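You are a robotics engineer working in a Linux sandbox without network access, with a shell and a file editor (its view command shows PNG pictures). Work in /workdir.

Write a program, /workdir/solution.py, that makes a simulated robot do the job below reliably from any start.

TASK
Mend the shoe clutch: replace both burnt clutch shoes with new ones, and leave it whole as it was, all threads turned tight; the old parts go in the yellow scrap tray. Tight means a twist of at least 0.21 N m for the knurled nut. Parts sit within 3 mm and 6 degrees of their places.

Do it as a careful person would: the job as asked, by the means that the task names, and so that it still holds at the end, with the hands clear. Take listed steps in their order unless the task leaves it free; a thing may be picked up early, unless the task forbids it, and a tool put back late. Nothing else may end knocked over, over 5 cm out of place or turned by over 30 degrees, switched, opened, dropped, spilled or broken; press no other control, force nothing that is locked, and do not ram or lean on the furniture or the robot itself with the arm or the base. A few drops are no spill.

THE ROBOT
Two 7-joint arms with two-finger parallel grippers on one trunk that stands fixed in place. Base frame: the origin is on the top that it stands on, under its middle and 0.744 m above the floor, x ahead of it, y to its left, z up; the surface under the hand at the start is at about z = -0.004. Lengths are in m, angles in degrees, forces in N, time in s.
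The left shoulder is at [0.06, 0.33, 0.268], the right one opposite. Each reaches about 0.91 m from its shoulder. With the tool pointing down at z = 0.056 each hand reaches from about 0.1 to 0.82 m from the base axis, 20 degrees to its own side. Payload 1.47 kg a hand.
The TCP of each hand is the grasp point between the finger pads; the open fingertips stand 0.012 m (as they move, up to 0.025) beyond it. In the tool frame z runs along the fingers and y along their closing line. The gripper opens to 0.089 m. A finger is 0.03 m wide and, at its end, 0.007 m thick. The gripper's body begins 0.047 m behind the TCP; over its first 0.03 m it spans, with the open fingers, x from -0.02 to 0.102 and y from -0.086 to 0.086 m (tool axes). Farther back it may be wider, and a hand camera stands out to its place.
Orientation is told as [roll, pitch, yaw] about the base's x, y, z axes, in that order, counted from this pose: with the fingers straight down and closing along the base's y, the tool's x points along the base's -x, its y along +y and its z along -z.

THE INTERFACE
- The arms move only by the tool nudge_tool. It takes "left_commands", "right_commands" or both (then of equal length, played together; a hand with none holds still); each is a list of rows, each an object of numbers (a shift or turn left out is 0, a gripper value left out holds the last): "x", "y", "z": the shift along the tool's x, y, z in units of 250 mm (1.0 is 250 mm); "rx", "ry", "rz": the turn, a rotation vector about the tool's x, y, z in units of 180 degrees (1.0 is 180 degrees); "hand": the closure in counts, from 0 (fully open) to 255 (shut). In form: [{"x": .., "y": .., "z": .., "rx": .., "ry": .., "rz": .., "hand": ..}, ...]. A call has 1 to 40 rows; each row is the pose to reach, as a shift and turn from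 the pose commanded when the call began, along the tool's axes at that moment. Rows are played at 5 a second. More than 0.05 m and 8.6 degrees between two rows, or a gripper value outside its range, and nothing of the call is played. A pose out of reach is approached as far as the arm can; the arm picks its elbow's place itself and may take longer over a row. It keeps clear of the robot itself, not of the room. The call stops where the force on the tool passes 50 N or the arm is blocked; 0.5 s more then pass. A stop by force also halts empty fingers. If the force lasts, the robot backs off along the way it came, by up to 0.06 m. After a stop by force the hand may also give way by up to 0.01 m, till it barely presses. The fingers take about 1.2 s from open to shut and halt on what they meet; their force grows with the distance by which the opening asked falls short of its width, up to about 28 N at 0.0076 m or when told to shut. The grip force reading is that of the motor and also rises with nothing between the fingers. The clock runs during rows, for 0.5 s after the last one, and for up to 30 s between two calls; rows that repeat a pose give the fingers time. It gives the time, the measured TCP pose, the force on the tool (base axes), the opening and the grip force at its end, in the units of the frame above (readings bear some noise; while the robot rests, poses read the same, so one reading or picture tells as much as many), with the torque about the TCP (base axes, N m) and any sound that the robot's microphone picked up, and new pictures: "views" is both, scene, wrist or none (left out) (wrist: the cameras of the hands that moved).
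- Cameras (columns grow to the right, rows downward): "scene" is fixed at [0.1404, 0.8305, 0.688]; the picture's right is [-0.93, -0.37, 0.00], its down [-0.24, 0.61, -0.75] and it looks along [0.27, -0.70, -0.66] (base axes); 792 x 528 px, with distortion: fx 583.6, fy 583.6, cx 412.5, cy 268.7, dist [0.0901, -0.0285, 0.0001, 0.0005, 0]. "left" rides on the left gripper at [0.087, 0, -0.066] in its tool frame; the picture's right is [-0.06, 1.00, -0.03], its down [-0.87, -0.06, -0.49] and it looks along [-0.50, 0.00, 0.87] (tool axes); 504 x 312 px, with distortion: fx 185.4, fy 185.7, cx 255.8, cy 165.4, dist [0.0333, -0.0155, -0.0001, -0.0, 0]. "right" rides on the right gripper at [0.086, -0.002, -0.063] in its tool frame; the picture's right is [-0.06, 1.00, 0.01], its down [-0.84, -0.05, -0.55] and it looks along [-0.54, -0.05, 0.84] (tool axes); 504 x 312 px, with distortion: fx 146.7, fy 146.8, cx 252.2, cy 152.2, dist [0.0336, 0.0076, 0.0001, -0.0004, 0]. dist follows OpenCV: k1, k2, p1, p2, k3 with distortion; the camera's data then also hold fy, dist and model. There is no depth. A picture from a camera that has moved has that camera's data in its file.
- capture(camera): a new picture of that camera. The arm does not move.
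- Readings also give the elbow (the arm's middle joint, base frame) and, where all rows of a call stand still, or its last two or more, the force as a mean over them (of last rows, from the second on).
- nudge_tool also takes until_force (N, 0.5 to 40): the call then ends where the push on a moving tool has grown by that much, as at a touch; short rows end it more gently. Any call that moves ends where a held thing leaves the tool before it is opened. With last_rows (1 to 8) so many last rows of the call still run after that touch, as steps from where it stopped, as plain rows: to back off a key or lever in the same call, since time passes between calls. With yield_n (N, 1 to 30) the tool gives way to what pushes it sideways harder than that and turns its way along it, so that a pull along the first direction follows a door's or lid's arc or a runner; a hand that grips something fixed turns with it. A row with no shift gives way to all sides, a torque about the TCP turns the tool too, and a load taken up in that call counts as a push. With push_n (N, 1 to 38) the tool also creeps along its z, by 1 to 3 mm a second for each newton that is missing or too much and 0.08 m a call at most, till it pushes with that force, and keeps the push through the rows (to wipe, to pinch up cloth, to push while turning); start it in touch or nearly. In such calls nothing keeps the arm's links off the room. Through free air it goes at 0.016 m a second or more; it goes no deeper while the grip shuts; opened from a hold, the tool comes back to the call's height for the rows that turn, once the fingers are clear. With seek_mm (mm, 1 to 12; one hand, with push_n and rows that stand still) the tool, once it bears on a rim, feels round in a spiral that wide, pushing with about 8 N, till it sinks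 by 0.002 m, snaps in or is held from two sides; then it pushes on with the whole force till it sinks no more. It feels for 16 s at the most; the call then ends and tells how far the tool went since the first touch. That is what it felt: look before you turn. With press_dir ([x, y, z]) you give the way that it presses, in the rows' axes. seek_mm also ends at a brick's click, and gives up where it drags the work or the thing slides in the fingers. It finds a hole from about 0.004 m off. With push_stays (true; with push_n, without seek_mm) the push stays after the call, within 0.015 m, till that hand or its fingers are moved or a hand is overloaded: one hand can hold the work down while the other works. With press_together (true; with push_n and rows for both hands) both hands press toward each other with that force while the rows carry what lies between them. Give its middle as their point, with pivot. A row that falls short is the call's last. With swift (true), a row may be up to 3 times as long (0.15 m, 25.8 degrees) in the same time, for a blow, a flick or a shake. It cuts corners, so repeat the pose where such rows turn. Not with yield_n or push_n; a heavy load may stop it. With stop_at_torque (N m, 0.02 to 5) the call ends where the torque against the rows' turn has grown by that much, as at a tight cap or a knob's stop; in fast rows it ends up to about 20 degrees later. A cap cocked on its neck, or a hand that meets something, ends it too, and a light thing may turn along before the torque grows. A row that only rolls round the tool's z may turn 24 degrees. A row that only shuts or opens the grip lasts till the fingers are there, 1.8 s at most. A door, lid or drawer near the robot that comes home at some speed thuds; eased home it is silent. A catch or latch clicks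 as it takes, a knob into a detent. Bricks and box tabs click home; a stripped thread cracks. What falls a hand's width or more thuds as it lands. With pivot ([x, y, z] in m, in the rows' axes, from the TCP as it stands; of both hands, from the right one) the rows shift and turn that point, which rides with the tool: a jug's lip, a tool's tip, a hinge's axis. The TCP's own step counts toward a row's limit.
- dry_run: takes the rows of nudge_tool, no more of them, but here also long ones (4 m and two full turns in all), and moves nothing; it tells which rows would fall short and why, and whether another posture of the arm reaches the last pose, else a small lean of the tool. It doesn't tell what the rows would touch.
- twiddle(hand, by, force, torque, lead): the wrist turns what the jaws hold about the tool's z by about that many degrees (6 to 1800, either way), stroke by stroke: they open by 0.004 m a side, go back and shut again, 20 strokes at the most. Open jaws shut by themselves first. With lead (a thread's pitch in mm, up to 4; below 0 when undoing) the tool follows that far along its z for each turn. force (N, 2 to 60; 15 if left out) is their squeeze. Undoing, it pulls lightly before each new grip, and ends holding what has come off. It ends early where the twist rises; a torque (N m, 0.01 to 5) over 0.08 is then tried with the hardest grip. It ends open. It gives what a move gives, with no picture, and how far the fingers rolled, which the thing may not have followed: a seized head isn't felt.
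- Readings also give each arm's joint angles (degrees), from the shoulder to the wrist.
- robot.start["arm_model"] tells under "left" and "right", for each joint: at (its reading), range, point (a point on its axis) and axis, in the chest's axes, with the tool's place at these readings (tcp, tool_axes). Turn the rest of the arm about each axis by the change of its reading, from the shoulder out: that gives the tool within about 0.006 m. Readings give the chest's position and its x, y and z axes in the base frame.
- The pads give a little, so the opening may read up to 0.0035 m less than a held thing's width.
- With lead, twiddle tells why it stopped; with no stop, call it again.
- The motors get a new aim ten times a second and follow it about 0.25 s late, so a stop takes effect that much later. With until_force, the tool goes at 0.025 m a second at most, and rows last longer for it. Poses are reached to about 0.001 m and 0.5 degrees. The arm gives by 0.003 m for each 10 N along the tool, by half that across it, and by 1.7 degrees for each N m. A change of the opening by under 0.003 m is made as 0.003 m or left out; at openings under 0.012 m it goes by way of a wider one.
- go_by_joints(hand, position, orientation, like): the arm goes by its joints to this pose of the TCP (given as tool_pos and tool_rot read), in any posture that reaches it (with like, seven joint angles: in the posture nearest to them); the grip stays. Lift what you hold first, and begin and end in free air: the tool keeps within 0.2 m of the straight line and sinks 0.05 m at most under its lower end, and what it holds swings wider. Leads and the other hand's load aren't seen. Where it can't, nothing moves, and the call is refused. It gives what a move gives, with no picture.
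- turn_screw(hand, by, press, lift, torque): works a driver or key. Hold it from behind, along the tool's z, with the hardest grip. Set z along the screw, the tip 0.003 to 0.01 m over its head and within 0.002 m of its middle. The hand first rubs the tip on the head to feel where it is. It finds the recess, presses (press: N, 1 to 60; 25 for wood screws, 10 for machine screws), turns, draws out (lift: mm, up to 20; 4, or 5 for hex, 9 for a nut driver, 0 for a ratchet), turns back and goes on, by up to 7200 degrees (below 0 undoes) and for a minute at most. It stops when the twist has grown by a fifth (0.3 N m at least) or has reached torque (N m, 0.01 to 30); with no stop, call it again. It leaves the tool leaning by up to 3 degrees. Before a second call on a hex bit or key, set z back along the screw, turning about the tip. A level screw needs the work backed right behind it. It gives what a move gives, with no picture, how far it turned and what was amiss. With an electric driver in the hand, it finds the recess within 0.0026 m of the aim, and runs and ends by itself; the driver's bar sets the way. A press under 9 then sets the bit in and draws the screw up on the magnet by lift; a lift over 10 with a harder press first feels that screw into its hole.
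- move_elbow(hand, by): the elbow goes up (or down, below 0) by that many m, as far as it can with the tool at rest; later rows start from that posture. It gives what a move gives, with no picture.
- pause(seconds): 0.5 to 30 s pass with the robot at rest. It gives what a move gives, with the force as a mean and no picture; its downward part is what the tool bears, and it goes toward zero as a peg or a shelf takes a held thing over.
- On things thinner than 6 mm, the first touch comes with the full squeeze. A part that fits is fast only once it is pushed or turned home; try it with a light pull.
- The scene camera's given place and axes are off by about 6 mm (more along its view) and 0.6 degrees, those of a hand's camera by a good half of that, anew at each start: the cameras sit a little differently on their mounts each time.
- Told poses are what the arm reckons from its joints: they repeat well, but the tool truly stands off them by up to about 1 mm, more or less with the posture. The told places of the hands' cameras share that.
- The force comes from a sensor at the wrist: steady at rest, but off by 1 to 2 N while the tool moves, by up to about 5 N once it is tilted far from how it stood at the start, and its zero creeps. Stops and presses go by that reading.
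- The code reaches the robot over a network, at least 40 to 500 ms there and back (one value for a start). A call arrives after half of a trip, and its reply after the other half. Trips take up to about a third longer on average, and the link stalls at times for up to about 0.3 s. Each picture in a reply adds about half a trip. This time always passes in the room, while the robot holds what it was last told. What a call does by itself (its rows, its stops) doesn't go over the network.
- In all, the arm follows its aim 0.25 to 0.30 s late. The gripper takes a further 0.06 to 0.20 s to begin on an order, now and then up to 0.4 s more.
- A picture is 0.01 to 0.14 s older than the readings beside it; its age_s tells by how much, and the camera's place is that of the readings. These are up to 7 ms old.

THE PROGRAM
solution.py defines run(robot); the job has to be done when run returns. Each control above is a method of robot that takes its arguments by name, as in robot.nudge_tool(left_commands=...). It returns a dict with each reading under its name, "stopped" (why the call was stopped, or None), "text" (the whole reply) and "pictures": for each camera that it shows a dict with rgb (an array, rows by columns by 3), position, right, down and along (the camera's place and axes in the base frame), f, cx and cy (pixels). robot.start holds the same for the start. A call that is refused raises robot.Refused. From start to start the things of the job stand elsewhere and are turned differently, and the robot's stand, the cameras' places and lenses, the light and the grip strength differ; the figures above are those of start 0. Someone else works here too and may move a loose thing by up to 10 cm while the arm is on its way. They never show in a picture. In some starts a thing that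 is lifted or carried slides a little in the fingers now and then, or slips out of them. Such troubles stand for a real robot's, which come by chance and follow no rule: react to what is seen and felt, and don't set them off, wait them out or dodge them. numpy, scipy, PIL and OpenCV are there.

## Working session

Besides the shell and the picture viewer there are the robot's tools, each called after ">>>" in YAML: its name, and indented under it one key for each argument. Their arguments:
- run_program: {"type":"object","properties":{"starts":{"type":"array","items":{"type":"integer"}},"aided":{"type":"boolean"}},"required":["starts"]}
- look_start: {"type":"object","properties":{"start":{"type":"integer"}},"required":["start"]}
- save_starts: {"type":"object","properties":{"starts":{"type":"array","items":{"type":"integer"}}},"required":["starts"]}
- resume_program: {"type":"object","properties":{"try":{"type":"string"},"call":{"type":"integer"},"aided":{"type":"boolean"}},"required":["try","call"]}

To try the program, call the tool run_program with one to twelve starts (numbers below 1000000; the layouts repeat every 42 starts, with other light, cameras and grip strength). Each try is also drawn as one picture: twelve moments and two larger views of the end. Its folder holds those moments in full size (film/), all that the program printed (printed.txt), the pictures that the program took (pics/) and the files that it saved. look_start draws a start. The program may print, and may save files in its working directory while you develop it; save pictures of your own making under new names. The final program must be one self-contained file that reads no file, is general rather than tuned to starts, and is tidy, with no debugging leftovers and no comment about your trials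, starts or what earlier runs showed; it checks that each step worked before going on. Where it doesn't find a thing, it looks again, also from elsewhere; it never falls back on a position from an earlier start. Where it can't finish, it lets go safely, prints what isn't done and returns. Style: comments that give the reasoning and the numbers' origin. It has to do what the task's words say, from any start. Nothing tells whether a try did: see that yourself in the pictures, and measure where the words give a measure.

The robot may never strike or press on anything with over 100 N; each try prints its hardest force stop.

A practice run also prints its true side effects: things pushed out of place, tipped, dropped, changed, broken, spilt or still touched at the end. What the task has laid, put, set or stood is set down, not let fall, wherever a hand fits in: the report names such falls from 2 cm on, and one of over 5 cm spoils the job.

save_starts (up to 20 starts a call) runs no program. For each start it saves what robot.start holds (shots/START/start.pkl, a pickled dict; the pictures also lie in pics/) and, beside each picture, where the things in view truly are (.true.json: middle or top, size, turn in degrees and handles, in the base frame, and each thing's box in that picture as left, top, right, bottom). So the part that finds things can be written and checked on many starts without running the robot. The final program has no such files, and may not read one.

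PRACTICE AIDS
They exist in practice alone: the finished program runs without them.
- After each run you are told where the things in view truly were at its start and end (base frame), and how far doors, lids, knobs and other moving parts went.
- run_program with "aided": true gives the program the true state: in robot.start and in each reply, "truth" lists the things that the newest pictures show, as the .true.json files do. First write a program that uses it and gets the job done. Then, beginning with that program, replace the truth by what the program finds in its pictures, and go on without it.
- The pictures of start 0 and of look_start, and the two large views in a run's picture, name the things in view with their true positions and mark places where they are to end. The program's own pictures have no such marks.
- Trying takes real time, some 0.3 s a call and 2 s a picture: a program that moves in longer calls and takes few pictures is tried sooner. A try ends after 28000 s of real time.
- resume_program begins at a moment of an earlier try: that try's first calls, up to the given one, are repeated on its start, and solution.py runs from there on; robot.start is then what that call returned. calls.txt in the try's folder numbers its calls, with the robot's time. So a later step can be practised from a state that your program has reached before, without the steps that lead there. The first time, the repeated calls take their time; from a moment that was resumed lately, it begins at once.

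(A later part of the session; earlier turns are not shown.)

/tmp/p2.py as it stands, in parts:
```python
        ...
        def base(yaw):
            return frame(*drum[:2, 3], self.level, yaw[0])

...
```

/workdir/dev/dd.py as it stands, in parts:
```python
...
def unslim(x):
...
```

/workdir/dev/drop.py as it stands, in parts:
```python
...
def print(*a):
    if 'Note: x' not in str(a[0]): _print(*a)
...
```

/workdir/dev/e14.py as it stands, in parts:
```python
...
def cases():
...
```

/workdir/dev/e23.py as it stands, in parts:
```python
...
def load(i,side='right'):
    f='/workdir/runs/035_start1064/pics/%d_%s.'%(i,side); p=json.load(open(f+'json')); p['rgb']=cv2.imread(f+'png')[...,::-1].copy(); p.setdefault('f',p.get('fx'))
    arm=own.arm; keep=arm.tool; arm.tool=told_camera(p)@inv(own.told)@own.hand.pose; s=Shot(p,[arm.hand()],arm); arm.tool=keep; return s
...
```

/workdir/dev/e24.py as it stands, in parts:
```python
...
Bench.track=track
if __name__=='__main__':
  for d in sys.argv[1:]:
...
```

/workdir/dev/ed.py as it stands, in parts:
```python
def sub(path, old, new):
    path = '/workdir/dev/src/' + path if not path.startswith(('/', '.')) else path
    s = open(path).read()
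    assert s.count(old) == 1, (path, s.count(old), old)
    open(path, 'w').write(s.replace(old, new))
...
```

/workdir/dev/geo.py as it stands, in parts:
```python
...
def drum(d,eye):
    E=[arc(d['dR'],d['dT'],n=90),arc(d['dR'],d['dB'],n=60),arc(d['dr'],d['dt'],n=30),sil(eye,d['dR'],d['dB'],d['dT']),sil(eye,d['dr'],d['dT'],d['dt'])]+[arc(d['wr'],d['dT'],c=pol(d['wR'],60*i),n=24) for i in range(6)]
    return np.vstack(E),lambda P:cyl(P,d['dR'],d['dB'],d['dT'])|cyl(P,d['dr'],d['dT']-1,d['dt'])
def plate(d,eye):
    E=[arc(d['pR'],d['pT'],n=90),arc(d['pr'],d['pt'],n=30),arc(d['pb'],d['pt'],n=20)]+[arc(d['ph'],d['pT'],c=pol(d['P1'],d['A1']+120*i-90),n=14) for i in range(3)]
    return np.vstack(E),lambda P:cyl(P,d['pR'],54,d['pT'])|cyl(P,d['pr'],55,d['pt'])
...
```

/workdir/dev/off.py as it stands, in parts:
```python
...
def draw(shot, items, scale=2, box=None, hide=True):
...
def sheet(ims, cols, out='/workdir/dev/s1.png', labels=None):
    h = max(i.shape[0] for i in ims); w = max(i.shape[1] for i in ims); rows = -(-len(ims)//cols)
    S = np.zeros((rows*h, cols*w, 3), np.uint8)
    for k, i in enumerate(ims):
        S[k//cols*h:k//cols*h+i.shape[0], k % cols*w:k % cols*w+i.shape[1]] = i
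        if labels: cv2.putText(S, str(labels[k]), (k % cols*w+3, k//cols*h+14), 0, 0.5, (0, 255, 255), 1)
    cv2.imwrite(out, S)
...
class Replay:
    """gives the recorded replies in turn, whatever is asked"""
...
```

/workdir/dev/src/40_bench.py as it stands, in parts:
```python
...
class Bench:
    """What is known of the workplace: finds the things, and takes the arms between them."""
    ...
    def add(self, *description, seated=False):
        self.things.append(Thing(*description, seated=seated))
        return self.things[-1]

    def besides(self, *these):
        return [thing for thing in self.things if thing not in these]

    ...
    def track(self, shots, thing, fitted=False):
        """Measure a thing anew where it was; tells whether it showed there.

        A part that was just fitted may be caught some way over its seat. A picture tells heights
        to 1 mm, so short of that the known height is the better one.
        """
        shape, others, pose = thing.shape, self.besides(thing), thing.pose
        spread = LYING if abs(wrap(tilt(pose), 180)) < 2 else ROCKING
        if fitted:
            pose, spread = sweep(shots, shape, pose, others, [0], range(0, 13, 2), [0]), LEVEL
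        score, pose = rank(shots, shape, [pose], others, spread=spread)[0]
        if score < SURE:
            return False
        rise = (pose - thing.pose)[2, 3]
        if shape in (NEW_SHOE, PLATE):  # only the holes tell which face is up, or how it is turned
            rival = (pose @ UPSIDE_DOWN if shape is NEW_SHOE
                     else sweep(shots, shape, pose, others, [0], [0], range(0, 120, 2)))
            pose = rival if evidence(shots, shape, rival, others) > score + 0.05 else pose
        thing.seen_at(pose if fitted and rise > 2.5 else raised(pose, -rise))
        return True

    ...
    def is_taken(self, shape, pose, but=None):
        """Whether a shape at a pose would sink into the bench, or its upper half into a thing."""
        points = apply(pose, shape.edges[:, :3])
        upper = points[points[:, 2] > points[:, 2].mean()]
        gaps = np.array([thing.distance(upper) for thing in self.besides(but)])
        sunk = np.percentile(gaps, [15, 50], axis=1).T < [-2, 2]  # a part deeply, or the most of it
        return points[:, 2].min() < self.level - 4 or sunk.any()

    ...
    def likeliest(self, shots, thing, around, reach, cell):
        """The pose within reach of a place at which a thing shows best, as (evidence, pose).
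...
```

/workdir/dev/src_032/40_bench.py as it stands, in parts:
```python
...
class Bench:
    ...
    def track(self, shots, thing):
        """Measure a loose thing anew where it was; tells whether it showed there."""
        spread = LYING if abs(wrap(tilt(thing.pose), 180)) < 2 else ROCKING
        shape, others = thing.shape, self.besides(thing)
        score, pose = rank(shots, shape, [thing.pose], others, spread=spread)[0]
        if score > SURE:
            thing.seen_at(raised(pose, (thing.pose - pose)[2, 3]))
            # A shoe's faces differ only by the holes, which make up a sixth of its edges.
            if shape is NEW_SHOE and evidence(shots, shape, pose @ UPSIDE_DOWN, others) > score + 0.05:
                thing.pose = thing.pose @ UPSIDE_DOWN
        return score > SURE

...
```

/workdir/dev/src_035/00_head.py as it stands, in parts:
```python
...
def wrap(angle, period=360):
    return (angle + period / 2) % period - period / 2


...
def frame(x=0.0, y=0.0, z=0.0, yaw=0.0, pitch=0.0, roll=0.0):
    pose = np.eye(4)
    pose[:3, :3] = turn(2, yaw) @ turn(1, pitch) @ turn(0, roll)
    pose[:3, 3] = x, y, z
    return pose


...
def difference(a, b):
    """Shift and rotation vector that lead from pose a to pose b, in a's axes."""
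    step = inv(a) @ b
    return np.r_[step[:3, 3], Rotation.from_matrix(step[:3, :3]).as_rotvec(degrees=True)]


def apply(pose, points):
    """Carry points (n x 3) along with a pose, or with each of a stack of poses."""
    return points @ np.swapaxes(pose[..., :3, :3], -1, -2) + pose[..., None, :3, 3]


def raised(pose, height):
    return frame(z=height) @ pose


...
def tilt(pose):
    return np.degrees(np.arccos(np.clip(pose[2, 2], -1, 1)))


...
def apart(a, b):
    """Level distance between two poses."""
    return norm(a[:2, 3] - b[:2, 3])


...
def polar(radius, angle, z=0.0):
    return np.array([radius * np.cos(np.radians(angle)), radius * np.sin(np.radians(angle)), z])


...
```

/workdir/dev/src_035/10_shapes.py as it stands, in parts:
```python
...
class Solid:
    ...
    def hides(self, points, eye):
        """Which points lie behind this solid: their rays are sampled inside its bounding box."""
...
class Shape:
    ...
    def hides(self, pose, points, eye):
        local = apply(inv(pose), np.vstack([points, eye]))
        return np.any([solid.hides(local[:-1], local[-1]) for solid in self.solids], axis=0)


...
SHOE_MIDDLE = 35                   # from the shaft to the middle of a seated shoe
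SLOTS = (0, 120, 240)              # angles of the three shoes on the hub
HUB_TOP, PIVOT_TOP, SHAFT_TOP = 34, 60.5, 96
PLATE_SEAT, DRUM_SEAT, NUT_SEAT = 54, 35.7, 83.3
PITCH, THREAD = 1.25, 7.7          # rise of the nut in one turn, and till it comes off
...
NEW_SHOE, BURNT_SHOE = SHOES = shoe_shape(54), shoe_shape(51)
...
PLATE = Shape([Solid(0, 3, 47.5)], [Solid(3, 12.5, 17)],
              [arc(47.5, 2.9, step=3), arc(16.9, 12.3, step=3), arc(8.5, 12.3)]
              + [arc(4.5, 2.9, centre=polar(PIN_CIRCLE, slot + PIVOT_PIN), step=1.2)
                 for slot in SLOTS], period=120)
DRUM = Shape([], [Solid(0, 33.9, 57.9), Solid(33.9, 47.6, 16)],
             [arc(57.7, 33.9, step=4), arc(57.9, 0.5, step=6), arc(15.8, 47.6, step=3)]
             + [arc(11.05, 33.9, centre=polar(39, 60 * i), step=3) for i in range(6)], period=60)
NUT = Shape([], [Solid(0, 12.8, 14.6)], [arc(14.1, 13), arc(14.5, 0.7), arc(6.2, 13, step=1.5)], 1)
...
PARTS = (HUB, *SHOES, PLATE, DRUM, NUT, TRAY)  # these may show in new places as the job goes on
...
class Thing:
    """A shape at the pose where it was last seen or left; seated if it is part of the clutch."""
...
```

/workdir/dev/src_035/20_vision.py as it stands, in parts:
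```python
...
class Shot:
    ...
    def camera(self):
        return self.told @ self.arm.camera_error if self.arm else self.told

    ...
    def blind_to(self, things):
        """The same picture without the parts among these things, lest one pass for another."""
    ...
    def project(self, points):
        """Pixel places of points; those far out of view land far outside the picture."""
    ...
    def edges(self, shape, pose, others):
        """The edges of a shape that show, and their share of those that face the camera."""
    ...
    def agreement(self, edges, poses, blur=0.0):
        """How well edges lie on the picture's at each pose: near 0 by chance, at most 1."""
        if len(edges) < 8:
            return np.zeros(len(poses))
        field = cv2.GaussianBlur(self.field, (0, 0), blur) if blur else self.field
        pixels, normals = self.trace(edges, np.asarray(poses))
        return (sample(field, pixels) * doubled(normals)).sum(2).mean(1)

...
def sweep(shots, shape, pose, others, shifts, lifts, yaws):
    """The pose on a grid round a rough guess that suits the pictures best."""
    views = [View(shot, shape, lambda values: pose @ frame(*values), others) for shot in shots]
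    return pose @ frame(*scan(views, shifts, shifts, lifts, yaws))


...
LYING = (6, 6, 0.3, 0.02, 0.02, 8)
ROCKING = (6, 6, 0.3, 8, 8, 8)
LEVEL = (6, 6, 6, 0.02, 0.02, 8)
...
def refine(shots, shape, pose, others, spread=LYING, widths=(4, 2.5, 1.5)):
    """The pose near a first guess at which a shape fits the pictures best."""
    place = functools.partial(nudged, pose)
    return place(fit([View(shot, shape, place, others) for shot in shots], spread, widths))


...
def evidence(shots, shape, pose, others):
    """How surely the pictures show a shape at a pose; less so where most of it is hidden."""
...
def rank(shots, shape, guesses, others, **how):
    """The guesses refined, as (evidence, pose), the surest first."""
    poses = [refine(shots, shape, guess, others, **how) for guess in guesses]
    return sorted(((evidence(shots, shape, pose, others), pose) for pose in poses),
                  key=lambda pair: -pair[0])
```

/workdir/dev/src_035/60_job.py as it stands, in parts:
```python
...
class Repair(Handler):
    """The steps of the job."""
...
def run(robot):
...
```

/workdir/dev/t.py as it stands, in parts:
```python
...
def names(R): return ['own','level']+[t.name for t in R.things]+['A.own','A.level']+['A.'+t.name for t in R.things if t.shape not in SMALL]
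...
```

```bash
cd /workdir && cat dev/src/10_shapes.py
```

```text
# ------------------------------------------------------------------------------- shapes

class Solid:
    """A prism between two heights, over a rectangle (half sides) grown by a radius.

    It may be bored out, cut down to a sector (half angle) and set at a pose of its own.
    """

    def __init__(self, low, high, radius=0, half=(0, 0), bore=0, sector=0, at=np.eye(4)):
        self.low, self.high, self.radius, self.half = low, high, radius, half
        self.bore, self.sector, self.at, self.inward = bore, sector, at, inv(at)

    def _distance(self, points):
        x, y, z = points[..., 0], np.abs(points[..., 1]), points[..., 2]
        dx, dy = np.abs(x) - self.half[0], y - self.half[1]
        core = np.hypot(np.maximum(dx, 0), np.maximum(dy, 0)) + np.minimum(np.maximum(dx, dy), 0)
        side = core - self.radius
        if self.bore:
            side = np.maximum(side, self.bore - core)
        if self.sector:
            cos, sin, _ = polar(1, self.sector)
            side = np.maximum(side, y * cos - x * sin)
        up = np.maximum(self.low - z, z - self.high)
        inside = np.minimum(np.maximum(side, up), 0)
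        return np.hypot(np.maximum(side, 0), np.maximum(up, 0)) + inside

    def distance(self, points):
        """Distance of points from the surface, below 0 inside."""
        return self._distance(apply(self.inward, points))

    def hides(self, points, eye):
        """Which points lie behind this solid: their rays are sampled inside its bounding box."""
        points = apply(self.inward, points)
        rays = apply(self.inward, eye[None]) - points
        wide, deep = self.half[0] + self.radius, self.half[1] + self.radius
        box = np.array([[[-wide, -deep, self.low]], [[wide, deep, self.high]]])
        cuts = (box - points) / np.where(rays == 0, 1e-9, rays)
        enter, leave = cuts.min(0).max(1).clip(0, 1), cuts.max(0).min(1).clip(0, 1)
        hit = leave > enter + 1e-4
        if hit.any():
            steps = np.linspace(enter[hit], leave[hit], 14)[1:-1, :, None]
            hit[hit] = (self._distance(points[hit] + steps * rays[hit]) < -0.3).any(0)
        return hit

    def flanks(self, eye):
        """The two lines along which a round solid turns out of sight."""
        x, y, _ = apply(self.inward, eye[None])[0]
        toward = np.degrees(np.arctan2(y, x))
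        aside = np.degrees(np.arccos(self.radius / max(np.hypot(x, y), self.radius)))
        ends = [[polar(self.radius, angle, z) for z in (self.low, self.high)]
                for angle in (toward - aside, toward + aside)]
        return np.vstack([line(*apply(self.at, np.array(pair))) for pair in ends])


def line(a, b, step=2.0):
    """A straight edge as rows of a point and a direction, short of its blurred corners."""
    a, b = np.asarray(a, float), np.asarray(b, float)
    along = unit(b - a)
    points = np.linspace(a + 1.5 * along, b - 1.5 * along, max(2, int(norm(b - a) / step)))
    return np.hstack([points, np.tile(along, (len(points), 1))])


def arc(radius, z, start=0, end=360, centre=(0, 0, 0), step=2.0):
    """A level round edge as rows of a point and a direction."""
    count = max(2, int(np.radians(abs(end - start)) * radius / step))
    angles = start + (end - start) * (np.arange(count) + 0.5) / count
    return np.array([np.r_[polar(radius, a, z) + centre, polar(1, a + 90)] for a in angles])


def outline(corners, step=2.0):
    return np.vstack([line(corners[i - 1], corners[i], step) for i in range(len(corners))])


def rectangle(x, y, z):
    return np.array([[x, y, z], [-x, y, z], [-x, -y, z], [x, -y, z]], float)


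def rounded_rectangle(x, y, radius, z):
    centres, edges = rectangle(x, y, 0), []
    for i, centre in enumerate(centres):
        out = polar(radius, 90 * i, z)
        edges += [arc(radius, z, 90 * i, 90 * i + 90, centre, 4),
                  line(centres[i - 1] + out, centre + out, 4)]
    return np.vstack(edges)


class Shape:
    """What a thing fills (solids and round rods) and the edges that a picture shows of it.

    It looks the same again when it is turned by its period.
    """

    def __init__(self, solids=(), rods=(), edges=(), period=360):
        self.solids, self.rods, self.period = [*solids, *rods], rods, period
        self.edges = np.vstack([np.empty((0, 6)), *edges])
        self.radius = norm(self.edges[:, :2], axis=1).max(initial=0)
        # One edge point in each 10 mm cube: not even the shaft can pass between them.
        self.points = self.edges[np.unique(self.edges[:, :3] // 10, True, axis=0)[1], :3]

    def distance(self, pose, points):
        local = apply(inv(pose), points)
        return np.min([solid.distance(local) for solid in self.solids], axis=0)

    def hides(self, pose, points, eye):
        local = apply(inv(pose), np.vstack([points, eye]))
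        return np.any([solid.hides(local[:-1], local[-1]) for solid in self.solids], axis=0)


class Balls:
    """A rough shape: rows of (x, y, z, radius) in the base frame, whatever the pose."""

    def __init__(self, balls):
        self.centres, self.radii = balls[:, :3], balls[:, 3]

    def distance(self, pose, points):
        gaps = cdist(points.reshape(-1, 3), self.centres) - self.radii
        return gaps.min(1, initial=1e6).reshape(points.shape[:-1])

    def hides(self, pose, points, eye):
        along = unit(points - eye) @ (self.centres - eye).T
        aside = ((self.centres - eye) ** 2).sum(1) - along ** 2
        before = (along > 0) & (along < norm(points - eye, axis=1)[:, None])
        return (before & (aside < self.radii ** 2)).any(1)


# The sizes below are those of the parts, as measured with the jaws and the hand camera.
# Each shape has its origin under its middle, at the height of its foot.
PIN_CIRCLE = 38.5                  # radius on which all six pins stand
PIVOT_PIN, STOP_PIN = -40, 30      # angles of a shoe's tall and short pin from its middle
SHOE_MIDDLE = 35                   # from the shaft to the middle of a seated shoe
SLOTS = (0, 120, 240)              # angles of the three shoes on the hub
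HUB_TOP, PIVOT_TOP, SHAFT_TOP = 34, 60.5, 96
PLATE_SEAT, DRUM_SEAT, NUT_SEAT = 54, 35.7, 83.3
PITCH, THREAD = 1.25, 7.7          # rise of the nut in one turn, and till it comes off
TRAY_FLOOR, TRAY_RIM = 4, 28


def shoe_shape(lining):
    """A ring sector with two holes, and a lining that reaches out to that radius."""
    inner, outer, end, lined, top = 26, 49, 52, 35, 20
    axis, edges = np.array([-SHOE_MIDDLE, 0, 0]), []

    def point(radius, angle, z):
        return polar(radius, angle, z) + axis

    for z in (0, top):
        edges += [arc(4.3, z, centre=point(PIN_CIRCLE, angle, 0), step=1.7)
                  for angle in (PIVOT_PIN, STOP_PIN)]
        edges += [arc(inner, z, 3 - end, end - 3, axis), arc(lining, z, -30, 30, axis)]
        for side in (1, -1):
            edges += [line(point(inner, side * end, z), point(outer, side * end, z)),
                      arc(outer, z, side * (lined + 3), side * (end - 2), axis)]
    edges += [line(point(radius, side * angle, 0), point(radius, side * angle, top))
              for radius, angle in ((inner, end), (outer, end), (lining, lined))
              for side in (1, -1)]
    if lining > outer + 3:  # only a thick lining stands apart from the shoe's own rim
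        edges.append(arc(outer, top, -lined, lined, axis))
    return Shape([Solid(0, top, outer, bore=inner, sector=end, at=frame(*axis)),
                  Solid(0, top, lining, bore=outer - 3, sector=lined, at=frame(*axis))],
                 edges=edges)


def hub_shape():
    """The disc with the shaft, and a tall and a short pin for each shoe."""
    rods = [Solid(HUB_TOP, 70, 7.5), Solid(70, SHAFT_TOP, 6.25)]
    edges = [arc(51.8, HUB_TOP, step=4), arc(5.8, SHAFT_TOP)]
    for slot, (angle, top) in itertools.product(SLOTS, ((PIVOT_PIN, PIVOT_TOP), (STOP_PIN, 48))):
        centre = polar(PIN_CIRCLE, slot + angle)
        rods.append(Solid(HUB_TOP, top, 3.7, at=frame(*centre)))
        edges.append(arc(2.5, top, centre=centre))
    return Shape([Solid(HUB_TOP - 6, HUB_TOP, 52), Solid(11, HUB_TOP, 25)], rods, edges, 120)


def base_shape():
    """The square green plate with its four hexagon bolts."""
    bolts = [outline([corner + polar(5.75, 30 + 60 * i) for i in range(6)])
             for corner in rectangle(55, 55, 15.7)]
    heads = [Solid(0, 15.7, 5, at=frame(*corner)) for corner in rectangle(55, 55, 0)]
    return Shape([Solid(0, 11.2, half=(65, 65))] + heads,
                 edges=[outline(rectangle(64.9, 64.9, z), 4) for z in (0, 11.2)] + bolts,
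                 period=180)


def leaflet_shape():
    """A board that leans back from the front edge of its flat foot."""
    board = frame(y=-96.5, roll=-30)
    face = apply(board, np.array([[210, 0, 2], [-210, 0, 2], [-210, 0, 306], [210, 0, 306]]))
    return Shape([Solid(0, 306, half=(210, 2), at=board @ frame(y=2)), Solid(0, 3, half=(210, 96))],
                 edges=[outline(face, 8), outline(rectangle(210, 96, 3), 8)])


NEW_SHOE, BURNT_SHOE = SHOES = shoe_shape(54), shoe_shape(51)
SHOE_RING = Shape([Solid(HUB_TOP, PLATE_SEAT, 54, bore=26)])
HUB, BASE, LEAFLET = hub_shape(), base_shape(), leaflet_shape()
PLATE = Shape([Solid(0, 3, 47.5)], [Solid(3, 12.5, 17)],
              [arc(47.5, 2.9, step=3), arc(16.9, 12.3, step=3), arc(8.5, 12.3)]
              + [arc(4.5, 2.9, centre=polar(PIN_CIRCLE, slot + PIVOT_PIN), step=1.2)
                 for slot in SLOTS], period=120)
DRUM = Shape([], [Solid(0, 33.9, 57.9), Solid(33.9, 47.6, 16)],
             [arc(57.7, 33.9, step=4), arc(57.9, 0.5, step=6), arc(15.8, 47.6, step=3)]
             + [arc(11.05, 33.9, centre=polar(39, 60 * i), step=3) for i in range(6)], period=60)
NUT = Shape([], [Solid(0, 12.8, 14.6)], [arc(14.1, 13), arc(14.5, 0.7), arc(6.2, 13, step=1.5)], 1)
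TRAY = Shape([Solid(0, TRAY_FLOOR, 12, (63, 48)), Solid(0, TRAY_RIM, 12, (63, 48), bore=7)],
             edges=[rounded_rectangle(63, 48, 12, z) for z in (1, TRAY_RIM)], period=180)
PARTS = (HUB, *SHOES, PLATE, DRUM, NUT, TRAY)  # these may show in new places as the job goes on
SMALL = (*PARTS, BASE, SHOE_RING)

# The ways in which a shoe may come to lie when it has fallen.
FLAT, UPSIDE_DOWN = frame(), frame(z=20, roll=180)
ON_BACK, ON_ENDS = frame(-10, 0, 18, pitch=90), frame(10, 0, 19, pitch=-90)
LIES = (FLAT, UPSIDE_DOWN, ON_ENDS, ON_BACK)

OPEN = 88.9  # the jaws' full opening


def fingertips(gap):
    """How far the tips stand beyond the TCP: 12 mm when open, and they swing on 55 mm links."""
    return 12 + np.sqrt(55 ** 2 - (gap / 2 - 9) ** 2) - np.sqrt(55 ** 2 - (OPEN / 2 - 9) ** 2)


@functools.lru_cache(maxsize=None)
def hand_shape(gap):
    """The hand in its tool frame; its edges are those of the pads that face the camera."""
    tip, wide = fingertips(gap) - 1.5, 14.8  # the tips are rounded, so they look a little short
    solids, edges = [Solid(-200, -90, 25, (15, 30)), Solid(-90, -47, half=(20, 45))], []
    for side in (1, -1):
        face, back = side * gap / 2, side * (gap / 2 + 7.5)
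        for low, high, half in ((42, 0, (wide, 3.75)), (50, 10, (12, 8)), (100, 42, (20, 22))):
            solids.append(Solid(tip - low, tip - high, half=half,
                                at=frame(y=face + side * half[1])))
        edges += [line((x, y, tip - length), (x, y, tip))
                  for x, y, length in ((wide, face, 28), (-wide, face, 28), (wide, back, 16))]
        edges += [line((wide - 3, face, tip), (3 - wide, face, tip)),
                  line((wide, face + side, tip), (wide, back - side, tip), 1)]
    return Shape(solids, edges=edges)


class Thing:
    """A shape at the pose where it was last seen or left; seated if it is part of the clutch."""

    def __init__(self, name, shape, pose=np.eye(4), seated=False):
        self.name, self.shape, self.pose, self.seated = name, shape, pose, seated

    def seen_at(self, pose):
        """Take a new pose: of the turns that look alike, the one nearest to the last known."""
        turned = heading(inv(self.pose) @ pose) if tilt(pose) < 45 else 0
        self.pose = pose @ frame(yaw=wrap(turned, self.shape.period) - turned)

    def distance(self, points):
        return self.shape.distance(self.pose, points)
```

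```bash
cd /workdir/dev && cat > e25.py <<'E'
"""add the two pictures of 035_1064 to the seat set"""
import e23, off
from off import *
SH={v:k for k,v in list(vars(off).items()) if isinstance(v,Shape)}
b=e23.b; OUT=[]
for i in (287,293):
    x=e23.load(i)
    sl=dict(x.data), x.arm.camera_error, [(p.name,p.pose,None) for p in x.robot_parts], x.arm.gap
    OUT.append(('put',i,[sl],[(t.name,SH[t.shape],t.pose,t.seated,t is b.plate) for t in b.things if t.shape in SH],b.level,None))
pickle.dump(OUT,open('/tmp/seat_035_start1064.pkl','wb'))
E
export OMP_NUM_THREADS=1; python3 e25.py; cat > e26.py <<'E'
from e14 import *
rows=[]
for r,kind,i,b,t,shots in cases():
    if kind!='put' or t.shape is NUT: continue
    seat=t.pose; o=b.besides(t); res=[]
    for low in (0,4,6.5):
        s0=raised(seat,-low)
        s1,p1=rank(shots,t.shape,[s0],o)[0]
        g=sweep(shots,t.shape,s0,o,[0],range(0,13,2),[0]); s2,p2=rank(shots,t.shape,[g],o,spread=LEVEL)[0]
        res+=[s1,apart(p1,s0),s2-s1,(p2-s0)[2,3]]
    rows.append((t.name,r,i,np.array(res).round(2)))
for k in sorted(set(x[0] for x in rows)):
    print(k)
    bad=lambda x:(x[1]=='1029' and x[2]>700) or abs(x[3][3])>2
    A=np.array([x[3] for x in rows if x[0]==k and not bad(x)]); print(len(A),A.min(0),np.median(A,0),A.max(0),sep='\n')
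    for x in [x for x in rows if x[0]==k and bad(x)][:12]: print('   ',x[1:])
E
python3 e26.py
```

```text
Note: the burnt shoe slipped out of the fingers; looking for it.
drum
36
[ 0.75  0.07 -0.01 -0.65  0.68  0.49  0.01  3.35  0.51  0.97  0.09  5.85]
[ 0.89  0.44  0.   -0.2   0.85  1.04  0.04  3.8   0.7   1.9   0.17  6.3 ]
[ 0.94  1.03 -0.    0.66  0.93  1.86  0.13  4.66  0.84  2.99  0.41  7.2 ]
    ('1029', 814, array([ 0.86,  1.62,  0.06,  5.01,  0.62,  2.3 ,  0.31,  9.01,  0.47,  1.79,  0.46, 11.51]))
new shoe
48
[ 0.63  0.11 -0.   -1.2   0.73  0.99 -0.08  2.82  0.3   0.34 -0.04  5.26]
[ 0.79  0.48  0.   -0.21  0.81  2.17  0.    3.77  0.75  3.88  0.06  6.26]
[0.91 1.02 0.11 0.57 0.91 4.5  0.09 4.57 0.85 4.97 0.51 7.09]
side plate
25
[ 0.67  0.02 -0.01 -0.29  0.08  1.02  0.52  3.71  0.06  0.94  0.58  6.19]
[0.77 0.56 0.   0.58 0.11 1.56 0.65 4.59 0.08 2.54 0.69 7.07]
[ 0.83  1.09  0.01  1.18  0.13  3.93  0.71  9.59  0.09  3.79  0.74 11.73]
    ('1029', 717, array([ 0.54,  2.26,  0.03,  6.1 ,  0.04,  0.56,  0.53, 10.1 ,  0.08,  2.12,  0.49, 12.59]))
```

```bash
cd /workdir/dev && export OMP_NUM_THREADS=1; cat > e27.py <<'E'
from e14 import *
rng=np.random.default_rng(0)
def old(shots,t,s0,o):
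    return rank(shots,t.shape,[sweep(shots,t.shape,s0,o,[0],range(0,13,2),[0])],o,spread=LEVEL)[0]
def multi(shots,t,s0,o):
    return rank(shots,t.shape,[raised(s0,z) for z in (0,4,8,12)],o,spread=LEVEL)[0]
def narrow(shots,t,s0,o):
    return rank(shots,t.shape,[raised(s0,z) for z in range(0,13,2)],o,spread=LEVEL,widths=(2.5,1.5))[0]
def multi2(shots,t,s0,o):
    return rank(shots,t.shape,[raised(s0,z) for z in range(0,13,2)],o,spread=LEVEL)[0]
rows=[]
for r,kind,i,b,t,shots in cases():
    if kind!='put' or t.shape is NUT: continue
    seat=t.pose; o=b.besides(t)
    for k in range(8 if r in('1064','1029') else 2):
        s0=frame(*rng.normal(0,0.6,2))@seat
        rows.append((t.name,r,i,np.array([(f(shots,t,s0,o)[1]-seat)[2,3] for f in (old,multi,narrow,multi2)]).round(1)))
for k in sorted(set(x[0] for x in rows)):
    print(k)
    bad=lambda x:(x[1]=='1029' and x[2]>700) or np.abs(x[3]).max()>2
    A=np.array([x[3] for x in rows if x[0]==k and not bad(x)]); print(len(A),A.min(0),np.median(A,0),A.max(0),sep='\n')
    for x in [x for x in rows if x[0]==k and bad(x)][:30]: print('   ',x[1:])
E
python3 e27.py
```

```text
drum
84
[-0.7 -0.7 -0.7 -0.7]
[-0.2  -0.2  -0.15 -0.15]
[0.7 0.9 0.7 0.9]
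    ('1029', 814, array([5., 5., 5., 5.]))
    ('1029', 814, array([5., 5., 5., 5.]))
    ('1029', 814, array([5., 5., 5., 5.]))
    ('1029', 814, array([5., 5., 5., 5.]))
    ('1029', 814, array([5., 5., 5., 5.]))
    ('1029', 814, array([5., 5., 5., 5.]))
    ('1029', 814, array([5. , 5.1, 5. , 5.1]))
    ('1029', 814, array([5., 5., 5., 5.]))
new shoe
120
[-1.2 -1.2 -1.2 -1.2]
[-0.2 -0.2 -0.3 -0.2]
[0.6 0.7 0.6 0.7]
side plate
61
[-0.5 -0.5 -0.6 -0.4]
[0.6 0.6 0.4 0.6]
[1.2 1.2 1.2 1.2]
    ('1029', 717, array([6.1, 6.1, 5.9, 6.1]))
    ('1029', 717, array([6.1, 6.1, 6.1, 6.1]))
    ('1029', 717, array([6.1, 6.3, 6.2, 6.1]))
    ('1029', 717, array([6.1, 6.1, 6.1, 6.1]))
    ('1029', 717, array([6.1, 6.2, 6. , 6.1]))
    ('1029', 717, array([6.2, 6.1, 6.2, 6.1]))
    ('1029', 717, array([6.1, 6.2, 6.3, 6.1]))
    ('1029', 717, array([6.1, 6.2, 6.2, 6.1]))
    ('1064', 287, array([6.9, 1.1, 0.9, 1.1]))
    ('1064', 287, array([2.8, 1.1, 1.1, 1.1]))
    ('1064', 287, array([3. , 1.1, 1.1, 1.1]))
    ('1064', 293, array([4.5, 0.7, 0.6, 0.7]))
    ('1064', 293, array([ 2.2,  2.2, -0.1,  2.2]))
    ('1064', 293, array([5.6, 0.6, 0.5, 0.6]))
    ('1064', 293, array([2.3, 2.3, 0.5, 2.3]))
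```

```bash
cd /workdir/dev && export OMP_NUM_THREADS=1; python3 - <<'E'
from ed import sub
sub('src/40_bench.py','''        shape, others, pose = thing.shape, self.besides(thing), thing.pose
        spread = LYING if abs(wrap(tilt(pose), 180)) < 2 else ROCKING
        if fitted:
            pose, spread = sweep(shots, shape, pose, others, [0], range(0, 13, 2), [0]), LEVEL
        score, pose = rank(shots, shape, [pose], others, spread=spread)[0]
''','''        shape, others = thing.shape, self.besides(thing)
        spread = LYING if abs(wrap(tilt(thing.pose), 180)) < 2 else ROCKING
        score, pose = rank(shots, shape, [thing.pose], others, spread=spread)[0]
        if fitted:
            guesses = [raised(guess, z) for guess in (thing.pose, pose) for z in range(0, 13, 2)]
            score, pose = rank(shots, shape, guesses, others, spread=LEVEL, widths=(2.5, 1.5))[0]
''')
E
cat > e28.py <<'E'
from e14 import *
rng=np.random.default_rng(0)
rows=[]
for r,kind,i,b,t,shots in cases():
    if kind!='put' or t.shape is NUT: continue
    seat=t.pose
    for k in range(10 if r in('1064','1029') else 2):
        t.pose=frame(*rng.normal(0,0.6,2))@seat; ok=b.track(shots,t,True); d=difference(seat,t.pose)
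        res=[ok,norm(d[:2]),d[2],d[5]]
        if t.shape is DRUM:
            for y in (8,-15):
                t.pose=seat@frame(yaw=y); ok=b.track(shots,t,True); res+=[ok,difference(seat,t.pose)[5]]
        rows.append((t.name,r,i,np.array(res).round(1)))
for k in sorted(set(x[0] for x in rows)):
    print(k)
    bad=lambda x:(x[1]=='1029' and x[2]>700) or np.abs(x[3][:3]).max()>2 or not x[3][0]
    A=np.array([x[3] for x in rows if x[0]==k and not bad(x)]); print(len(A),A.min(0),np.median(A,0),A.max(0),sep='\n')
    for x in [x for x in rows if x[0]==k and bad(x)][:12]: print('   ',x[1:])
E
python3 e28.py; ls ../runs/035_start1064/pics | tail -40 | tr '\n' ' '
```

```text
drum
88
[  1.    0.1   0.   -0.5   1.   -0.5   0.  -17.5]
[  1.    0.4   0.    0.1   1.    0.1   0.  -15. ]
[  1.    1.    0.    0.4   1.    5.4   1.  -12.5]
    ('1029', 814, array([  1. ,   0.5,   5. ,  -0.5,   1. ,  -0.5,   1. , -15.6]))
    ('1029', 814, array([  1. ,   0.5,   5. ,  -0.5,   1. ,  -0.5,   1. , -15.6]))
    ('1029', 814, array([  1. ,   0.5,   5. ,  -0.5,   1. ,  -0.5,   1. , -15.6]))
    ('1029', 814, array([  1. ,   0.5,   5. ,  -0.5,   1. ,  -0.5,   1. , -15.6]))
    ('1029', 814, array([  1. ,   0.5,   5. ,  -0.5,   1. ,  -0.5,   1. , -15.6]))
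    ('1029', 814, array([  1. ,   0.5,   5. ,  -0.5,   1. ,  -0.5,   1. , -15.6]))
    ('1029', 814, array([  1. ,   0.5,   5. ,  -0.5,   1. ,  -0.5,   1. , -15.6]))
    ('1029', 814, array([  1. ,   0.5,   5. ,  -0.5,   1. ,  -0.5,   1. , -15.6]))
    ('1029', 814, array([  1. ,   0.5,   5. ,  -0.5,   1. ,  -0.5,   1. , -15.6]))
    ('1029', 814, array([  1. ,   0.5,   5. ,  -0.5,   1. ,  -0.5,   1. , -15.6]))
new shoe
128
[ 1.   0.1  0.  -1.4]
[ 1.   0.5  0.  -0.1]
[1.  1.  0.  0.7]
side plate
67
[ 1.   0.1  0.  -0.4]
[1.  0.7 0.  0.1]
[1.  1.4 0.  0.7]
    ('1029', 717, array([ 1. ,  0.6,  6.1, 12.9]))
    ('1029', 717, array([ 1. ,  0.6,  6.2, 13. ]))
    ('1029', 717, array([ 1. ,  0.7,  6.1, 13. ]))
    ('1029', 717, array([ 1. ,  0.6,  6.1, 13. ]))
    ('1029', 717, array([ 1. ,  0.7,  6.1, 12.9]))
    ('1029', 717, array([ 1. ,  0.7,  6.1, 13. ]))
    ('1029', 717, array([ 1. ,  0.6,  6.2, 13. ]))
    ('1029', 717, array([ 1. ,  0.6,  6.1, 13. ]))
    ('1029', 717, array([ 1. ,  0.7,  6.2, 13. ]))
    ('1029', 717, array([ 1. ,  0.6,  6.1, 13. ]))
    ('1064', 287, array([1. , 1.3, 2.9, 0.2]))
    ('1064', 287, array([1. , 2.7, 6.4, 0.3]))
224_left.json 224_left.png 229_right.json 229_right.png 237_right.json 237_right.png 242_right.json 242_right.png 248_right.json 248_right.png 255_right.json 255_right.png 266_right.json 266_right.png 273_right.json 273_right.png 281_right.json 281_right.png 287_right.json 287_right.png 293_right.json 293_right.png 305_right.json 305_right.png 307_right.json 307_right.png 309_right.json 309_right.png 314_right.json 314_right.png 318_left.json 318_left.png 322_left.json 322_left.png 327_right.json 327_right.png 330_right.json 330_right.png 332_right.json 332_right.png Traceback (most recent call last):
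  File "<stdin>", line 2, in <module>
  File "/workdir/dev/ed.py", line 3, in sub
    s = open(path).read()
        ~~~~^^^^^^
FileNotFoundError: [Errno 2] No such file or directory: '/workdir/dev/src/src/40_bench.py'
```

```bash
cd /workdir/dev && export OMP_NUM_THREADS=1; python3 - <<'E'
from ed import sub
sub('40_bench.py','''        shape, others, pose = thing.shape, self.besides(thing), thing.pose
        spread = LYING if abs(wrap(tilt(pose), 180)) < 2 else ROCKING
        if fitted:
            pose, spread = sweep(shots, shape, pose, others, [0], range(0, 13, 2), [0]), LEVEL
        score, pose = rank(shots, shape, [pose], others, spread=spread)[0]
''','''        shape, others = thing.shape, self.besides(thing)
        spread = LYING if abs(wrap(tilt(thing.pose), 180)) < 2 else ROCKING
        score, pose = rank(shots, shape, [thing.pose], others, spread=spread)[0]
        if fitted:
            guesses = [raised(guess, z) for guess in (thing.pose, pose) for z in range(0, 13, 2)]
            score, pose = rank(shots, shape, guesses, others, spread=LEVEL, widths=(2.5, 1.5))[0]
''')
E
python3 e28.py | uniq
```

```text
drum
88
[  1.    0.1   0.   -0.5   1.   -0.5   0.  -16.8]
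[  1.    0.4   0.    0.1   1.    0.    1.  -15. ]
[ 1.   1.   0.   0.5  1.   0.6  1.  -4. ]
    ('1029', 814, array([  1. ,   0.5,   5. ,  -0.5,   1. ,  -0.5,   1. , -11. ]))
new shoe
128
[ 1.   0.1  0.  -1.4]
[ 1.   0.5  0.  -0.1]
[1.  1.  0.  0.7]
side plate
74
[ 1.   0.1  0.  -0.4]
[1.  0.6 0.  0. ]
[1.  1.4 0.  0.6]
    ('1029', 717, array([ 1. ,  0.6,  6. , 12.9]))
    ('1029', 717, array([ 1. ,  0.6,  6.2, 12.9]))
    ('1029', 717, array([ 1. ,  0.7,  6.3, 12.7]))
    ('1029', 717, array([ 1. ,  0.6,  6.2, 12.9]))
    ('1029', 717, array([ 1. ,  0.6,  6.2, 13. ]))
    ('1029', 717, array([ 1. ,  0.6,  6.1, 12.9]))
    ('1029', 717, array([ 1. ,  0.6,  6.2, 12.9]))
    ('1029', 717, array([ 1. ,  0.7,  6.2, 12.9]))
    ('1029', 717, array([ 1. ,  0.6,  6.2, 12.9]))
    ('1029', 717, array([ 1. ,  0.6,  6. , 12.9]))
```

```bash
cd /workdir/dev && export OMP_NUM_THREADS=1; cat > e29.py <<'E'
import e23, off
from off import *
b=e23.b; seat=e23.seat; o=e23.o; t=b.plate; t.seated=False
ims=[]
for pair in ((305,307),(309,314)):
    shots=[e23.load(i) for i in pair]
    p=refine(shots,PLATE,seat,o)
    bl=[s.blind_to(o) for s in shots]
    print(pair,'unmasked',[round(evidence([s],PLATE,p,o),2) for s in shots],'masked',[round(evidence([s],PLATE,p,o),2) for s in bl],'then',b.evidence_then(PLATE,p),'taken',b.is_taken(PLATE,p,t),difference(seat,p))
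    sc,q=b.likeliest(shots,t,seat,150,1.5); print(sc, None if q is None else difference(seat,q))
    for s in shots:
        u,v=s.project(seat[None,:3,3])[0]
        ims.append(draw(s,[(PLATE,p,(0,255,0),o)],3,(u-70,v-60,u+70,v+60)))
sheet(ims,4)
E
python3 e29.py
```

```text
Note: the burnt shoe slipped out of the fingers; looking for it.
(305, 307) unmasked [np.float64(0.79), np.float64(0.76)] masked [np.float64(0.2), np.float64(0.21)] then 0.0 taken False [ 0.58  0.26  0.2   0.   -0.    0.31]
0.18924899436713336 [ 200.72 -114.86  -54.62   -0.      0.   -117.63]
(309, 314) unmasked [np.float64(0.72), np.float64(0.7)] masked [np.float64(0.21), np.float64(0.16)] then 0.0 taken False [ 0.41  0.59  0.12  0.   -0.    0.74]
0.23572704425503627 [ 201.25 -130.5   -54.62    0.     -0.   -145.76]
```

```bash
cd /workdir/dev && export OMP_NUM_THREADS=1; cat > e30.py <<'E'
"""replay runs (034+) and keep every picture of the clutch taken with an empty hand -> /tmp/cl_RUN.pkl"""
from off import *
import off
SH={v:k for k,v in list(vars(off).items()) if isinstance(v,Shape)}
def slim(x): return dict(x.data), x.arm.camera_error, [(p.name, p.pose, (p.shape.centres, p.shape.radii) if isinstance(p.shape, Balls) else None) for p in x.robot_parts], x.arm.gap
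lk=Bench.look
def look(s,arm):
    x=lk(s,arm)
    if s.hub and not arm.held and apart(arm.tool,s.base.pose)<130:
        f=sys._getframe(1); names=[]
        while f: names.append(f.f_code.co_name); f=f.f_back
        OUT.append([names[:4],R.i,slim(x),None,s.level]); OUT[-1][3]=[(t.name,SH[t.shape],t.pose,t.seated) for t in s.things if t.shape in SH]
    return x
Bench.look=look
def after(name):
    f=getattr(Repair,name)
    def g(s):
        n=len(OUT); f(s)
        for o in OUT[n:]: o[3]=[(t.name,SH[t.shape],t.pose,t.seated) for t in s.things if t.shape in SH]
    setattr(Repair,name,g)
after('find_plate'); after('find_burnt_shoes')
for d in sys.argv[1:]:
    off.CHANCE=np.random.default_rng(0); OUT=[]; R=Replay(d)
    try: off.run(R)
    except R.End as e: print('end',e)
    print(d,R.i,len(R.L),len(OUT)); pickle.dump(OUT,open(f'/tmp/cl_{d}.pkl','wb'))
E
(cd ../runs; ls -d 034_* 036_*) | xargs -P2 -n1 timeout 560 python3 e30.py 2>&1 | grep -v "^The \|^Note"
```

```text
034_start1049 321 322 18
034_start1039 396 397 16
034_start1050 377 378 21
034_start1051 330 331 18
Stopped: 331 capture. Not done: tighten the nut, check the tray.
end 334 nudge_tool
034_start1052 334 430 20
034_start1053 345 346 17
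034_start1055 343 344 18
Stopped: 300 capture. Not done: put back the drum, tighten the nut, check the tray.
end 303 nudge_tool
034_start1054 303 418 13
034_start1057 343 344 18
034_start1056 383 384 21
Stopped: 284 go_by_joints. Not done: tighten the nut, check the tray.
034_start1059 288 372 17
034_start1058 436 437 18
036_start1064 391 392 23
```

```bash
cd /workdir/dev && export OMP_NUM_THREADS=1; cat > e31.py <<'E'
from dd import *
import off, collections
def cases():
    for f in sorted(glob.glob('/tmp/cl_*.pkl')):
        for names,i,shot,known,level in pickle.load(open(f,'rb')):
            b=Repair.__new__(Repair); b.things=[]; b.level=level; b.arms=[]; b.sought=[]; b.failed=[]; b.evidence_then=lambda *a:0
            for nm,s,p,se in known:
                t=b.add(nm,getattr(off,s),p,seated=se or (nm!='tray' and s in('PLATE','DRUM','NUT','NEW_SHOE','BURNT_SHOE') and apart(p,known[0][2])<50))
                if nm in('base','hub','drum','nut'): setattr(b,nm,t)
                if nm=='side plate': b.plate=t
            yield f[-8:-4],names,i,b,unslim(shot)
def covered(shot,shape,pose,others):
    tot=n=0
    for t in others:
        if t.shape in PARTS:
            e,_=shot.edges(t.shape,t.pose,others)
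            e=e[shape.hides(pose,apply(t.pose,e[:,:3]),shot.camera[:3,3])] if len(e) else e
            tot+=len(e)*shot.agreement(e,[t.pose])[0]; n+=len(e)
    return tot/max(n,1)
if __name__=='__main__':
  rows=collections.defaultdict(list)
  for r,names,i,b,shot in cases():
    tests=[]
    shoes=[t for t in b.things if t.shape in SHOES and t.seated]
    if b.nut.seated: continue
    if b.drum.seated: tests+=[('drum on',b.drum,b.drum.pose),('nut off',b.nut,raised(b.base.pose,NUT_SEAT+THREAD))]
    elif b.plate.seated: tests+=[('drum off',b.drum,raised(b.base.pose,DRUM_SEAT)),('plate on',b.plate,b.plate.pose)]
    else:
        tests+=[('plate off %d'%len(shoes),b.plate,raised(b.hub.pose,PLATE_SEAT))]
        for slot in SLOTS:
            p=b.hub.pose@frame(*polar(SHOE_MIDDLE,slot,HUB_TOP),slot); t=[t for t in shoes if apart(t.pose,p)<10]
            tests+=[('shoe on',t[0],p)] if t else [('shoe off',Thing('x',NEW_SHOE),p)]
    for k,t,p in tests:
        o=b.besides(t)
        g=[p] if t.shape in SHOES or t.shape is NUT else [sweep([shot],t.shape,p,o,[0],[0],range(0,t.shape.period,2))]
        sc,q=rank([shot],t.shape,g,o)[0]
        rows[k].append([sc,evidence([shot.blind_to(o)],t.shape,q,o),covered(shot,t.shape,q,o)])
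  for k in sorted(rows):
    A=np.array(rows[k]); print(k,len(A)); print(np.percentile(A,[0,10,50,90,100],axis=0).T)
E
python3 e31.py
```

```text
drum off 52
[[0.06 0.09 0.13 0.17 0.2 ]
 [0.03 0.05 0.09 0.12 0.16]
 [0.67 0.69 0.76 0.84 0.88]]
drum on 49
[[ 0.01  0.16  0.84  0.94  0.95]
 [ 0.01  0.13  0.7   0.83  0.86]
 [-0.    0.07  0.15  0.25  0.33]]
nut off 49
[[-0.1  -0.02  0.01  0.28  0.95]
 [-0.05 -0.    0.    0.08  0.2 ]
 [ 0.    0.    0.64  0.78  0.83]]
plate off 1 6
[[ 0.03  0.09  0.17  0.36  0.47]
 [-0.02 -0.01  0.05  0.09  0.11]
 [ 0.51  0.58  0.72  0.81  0.87]]
plate off 2 31
[[ 0.06  0.21  0.37  0.47  0.51]
 [-0.03  0.01  0.05  0.11  0.18]
 [ 0.57  0.63  0.7   0.78  0.85]]
plate off 3 57
[[ 0.17  0.47  0.6   0.73  0.76]
 [-0.02  0.02  0.12  0.23  0.27]
 [ 0.59  0.7   0.8   0.87  0.89]]
plate on 52
[[ 0.67  0.74  0.8   0.86  0.9 ]
 [ 0.16  0.27  0.68  0.76  0.8 ]
 [-0.11  0.    0.05  0.24  0.38]]
shoe off 43
[[-0.12 -0.09  0.04  0.24  0.29]
 [-0.1  -0.07  0.01  0.08  0.13]
 [ 0.    0.43  0.61  0.84  0.92]]
shoe on 239
[[ 0.01  0.62  0.79  0.93  0.96]
 [ 0.    0.53  0.7   0.84  0.9 ]
 [-0.32 -0.15  0.04  0.64  0.93]]
```

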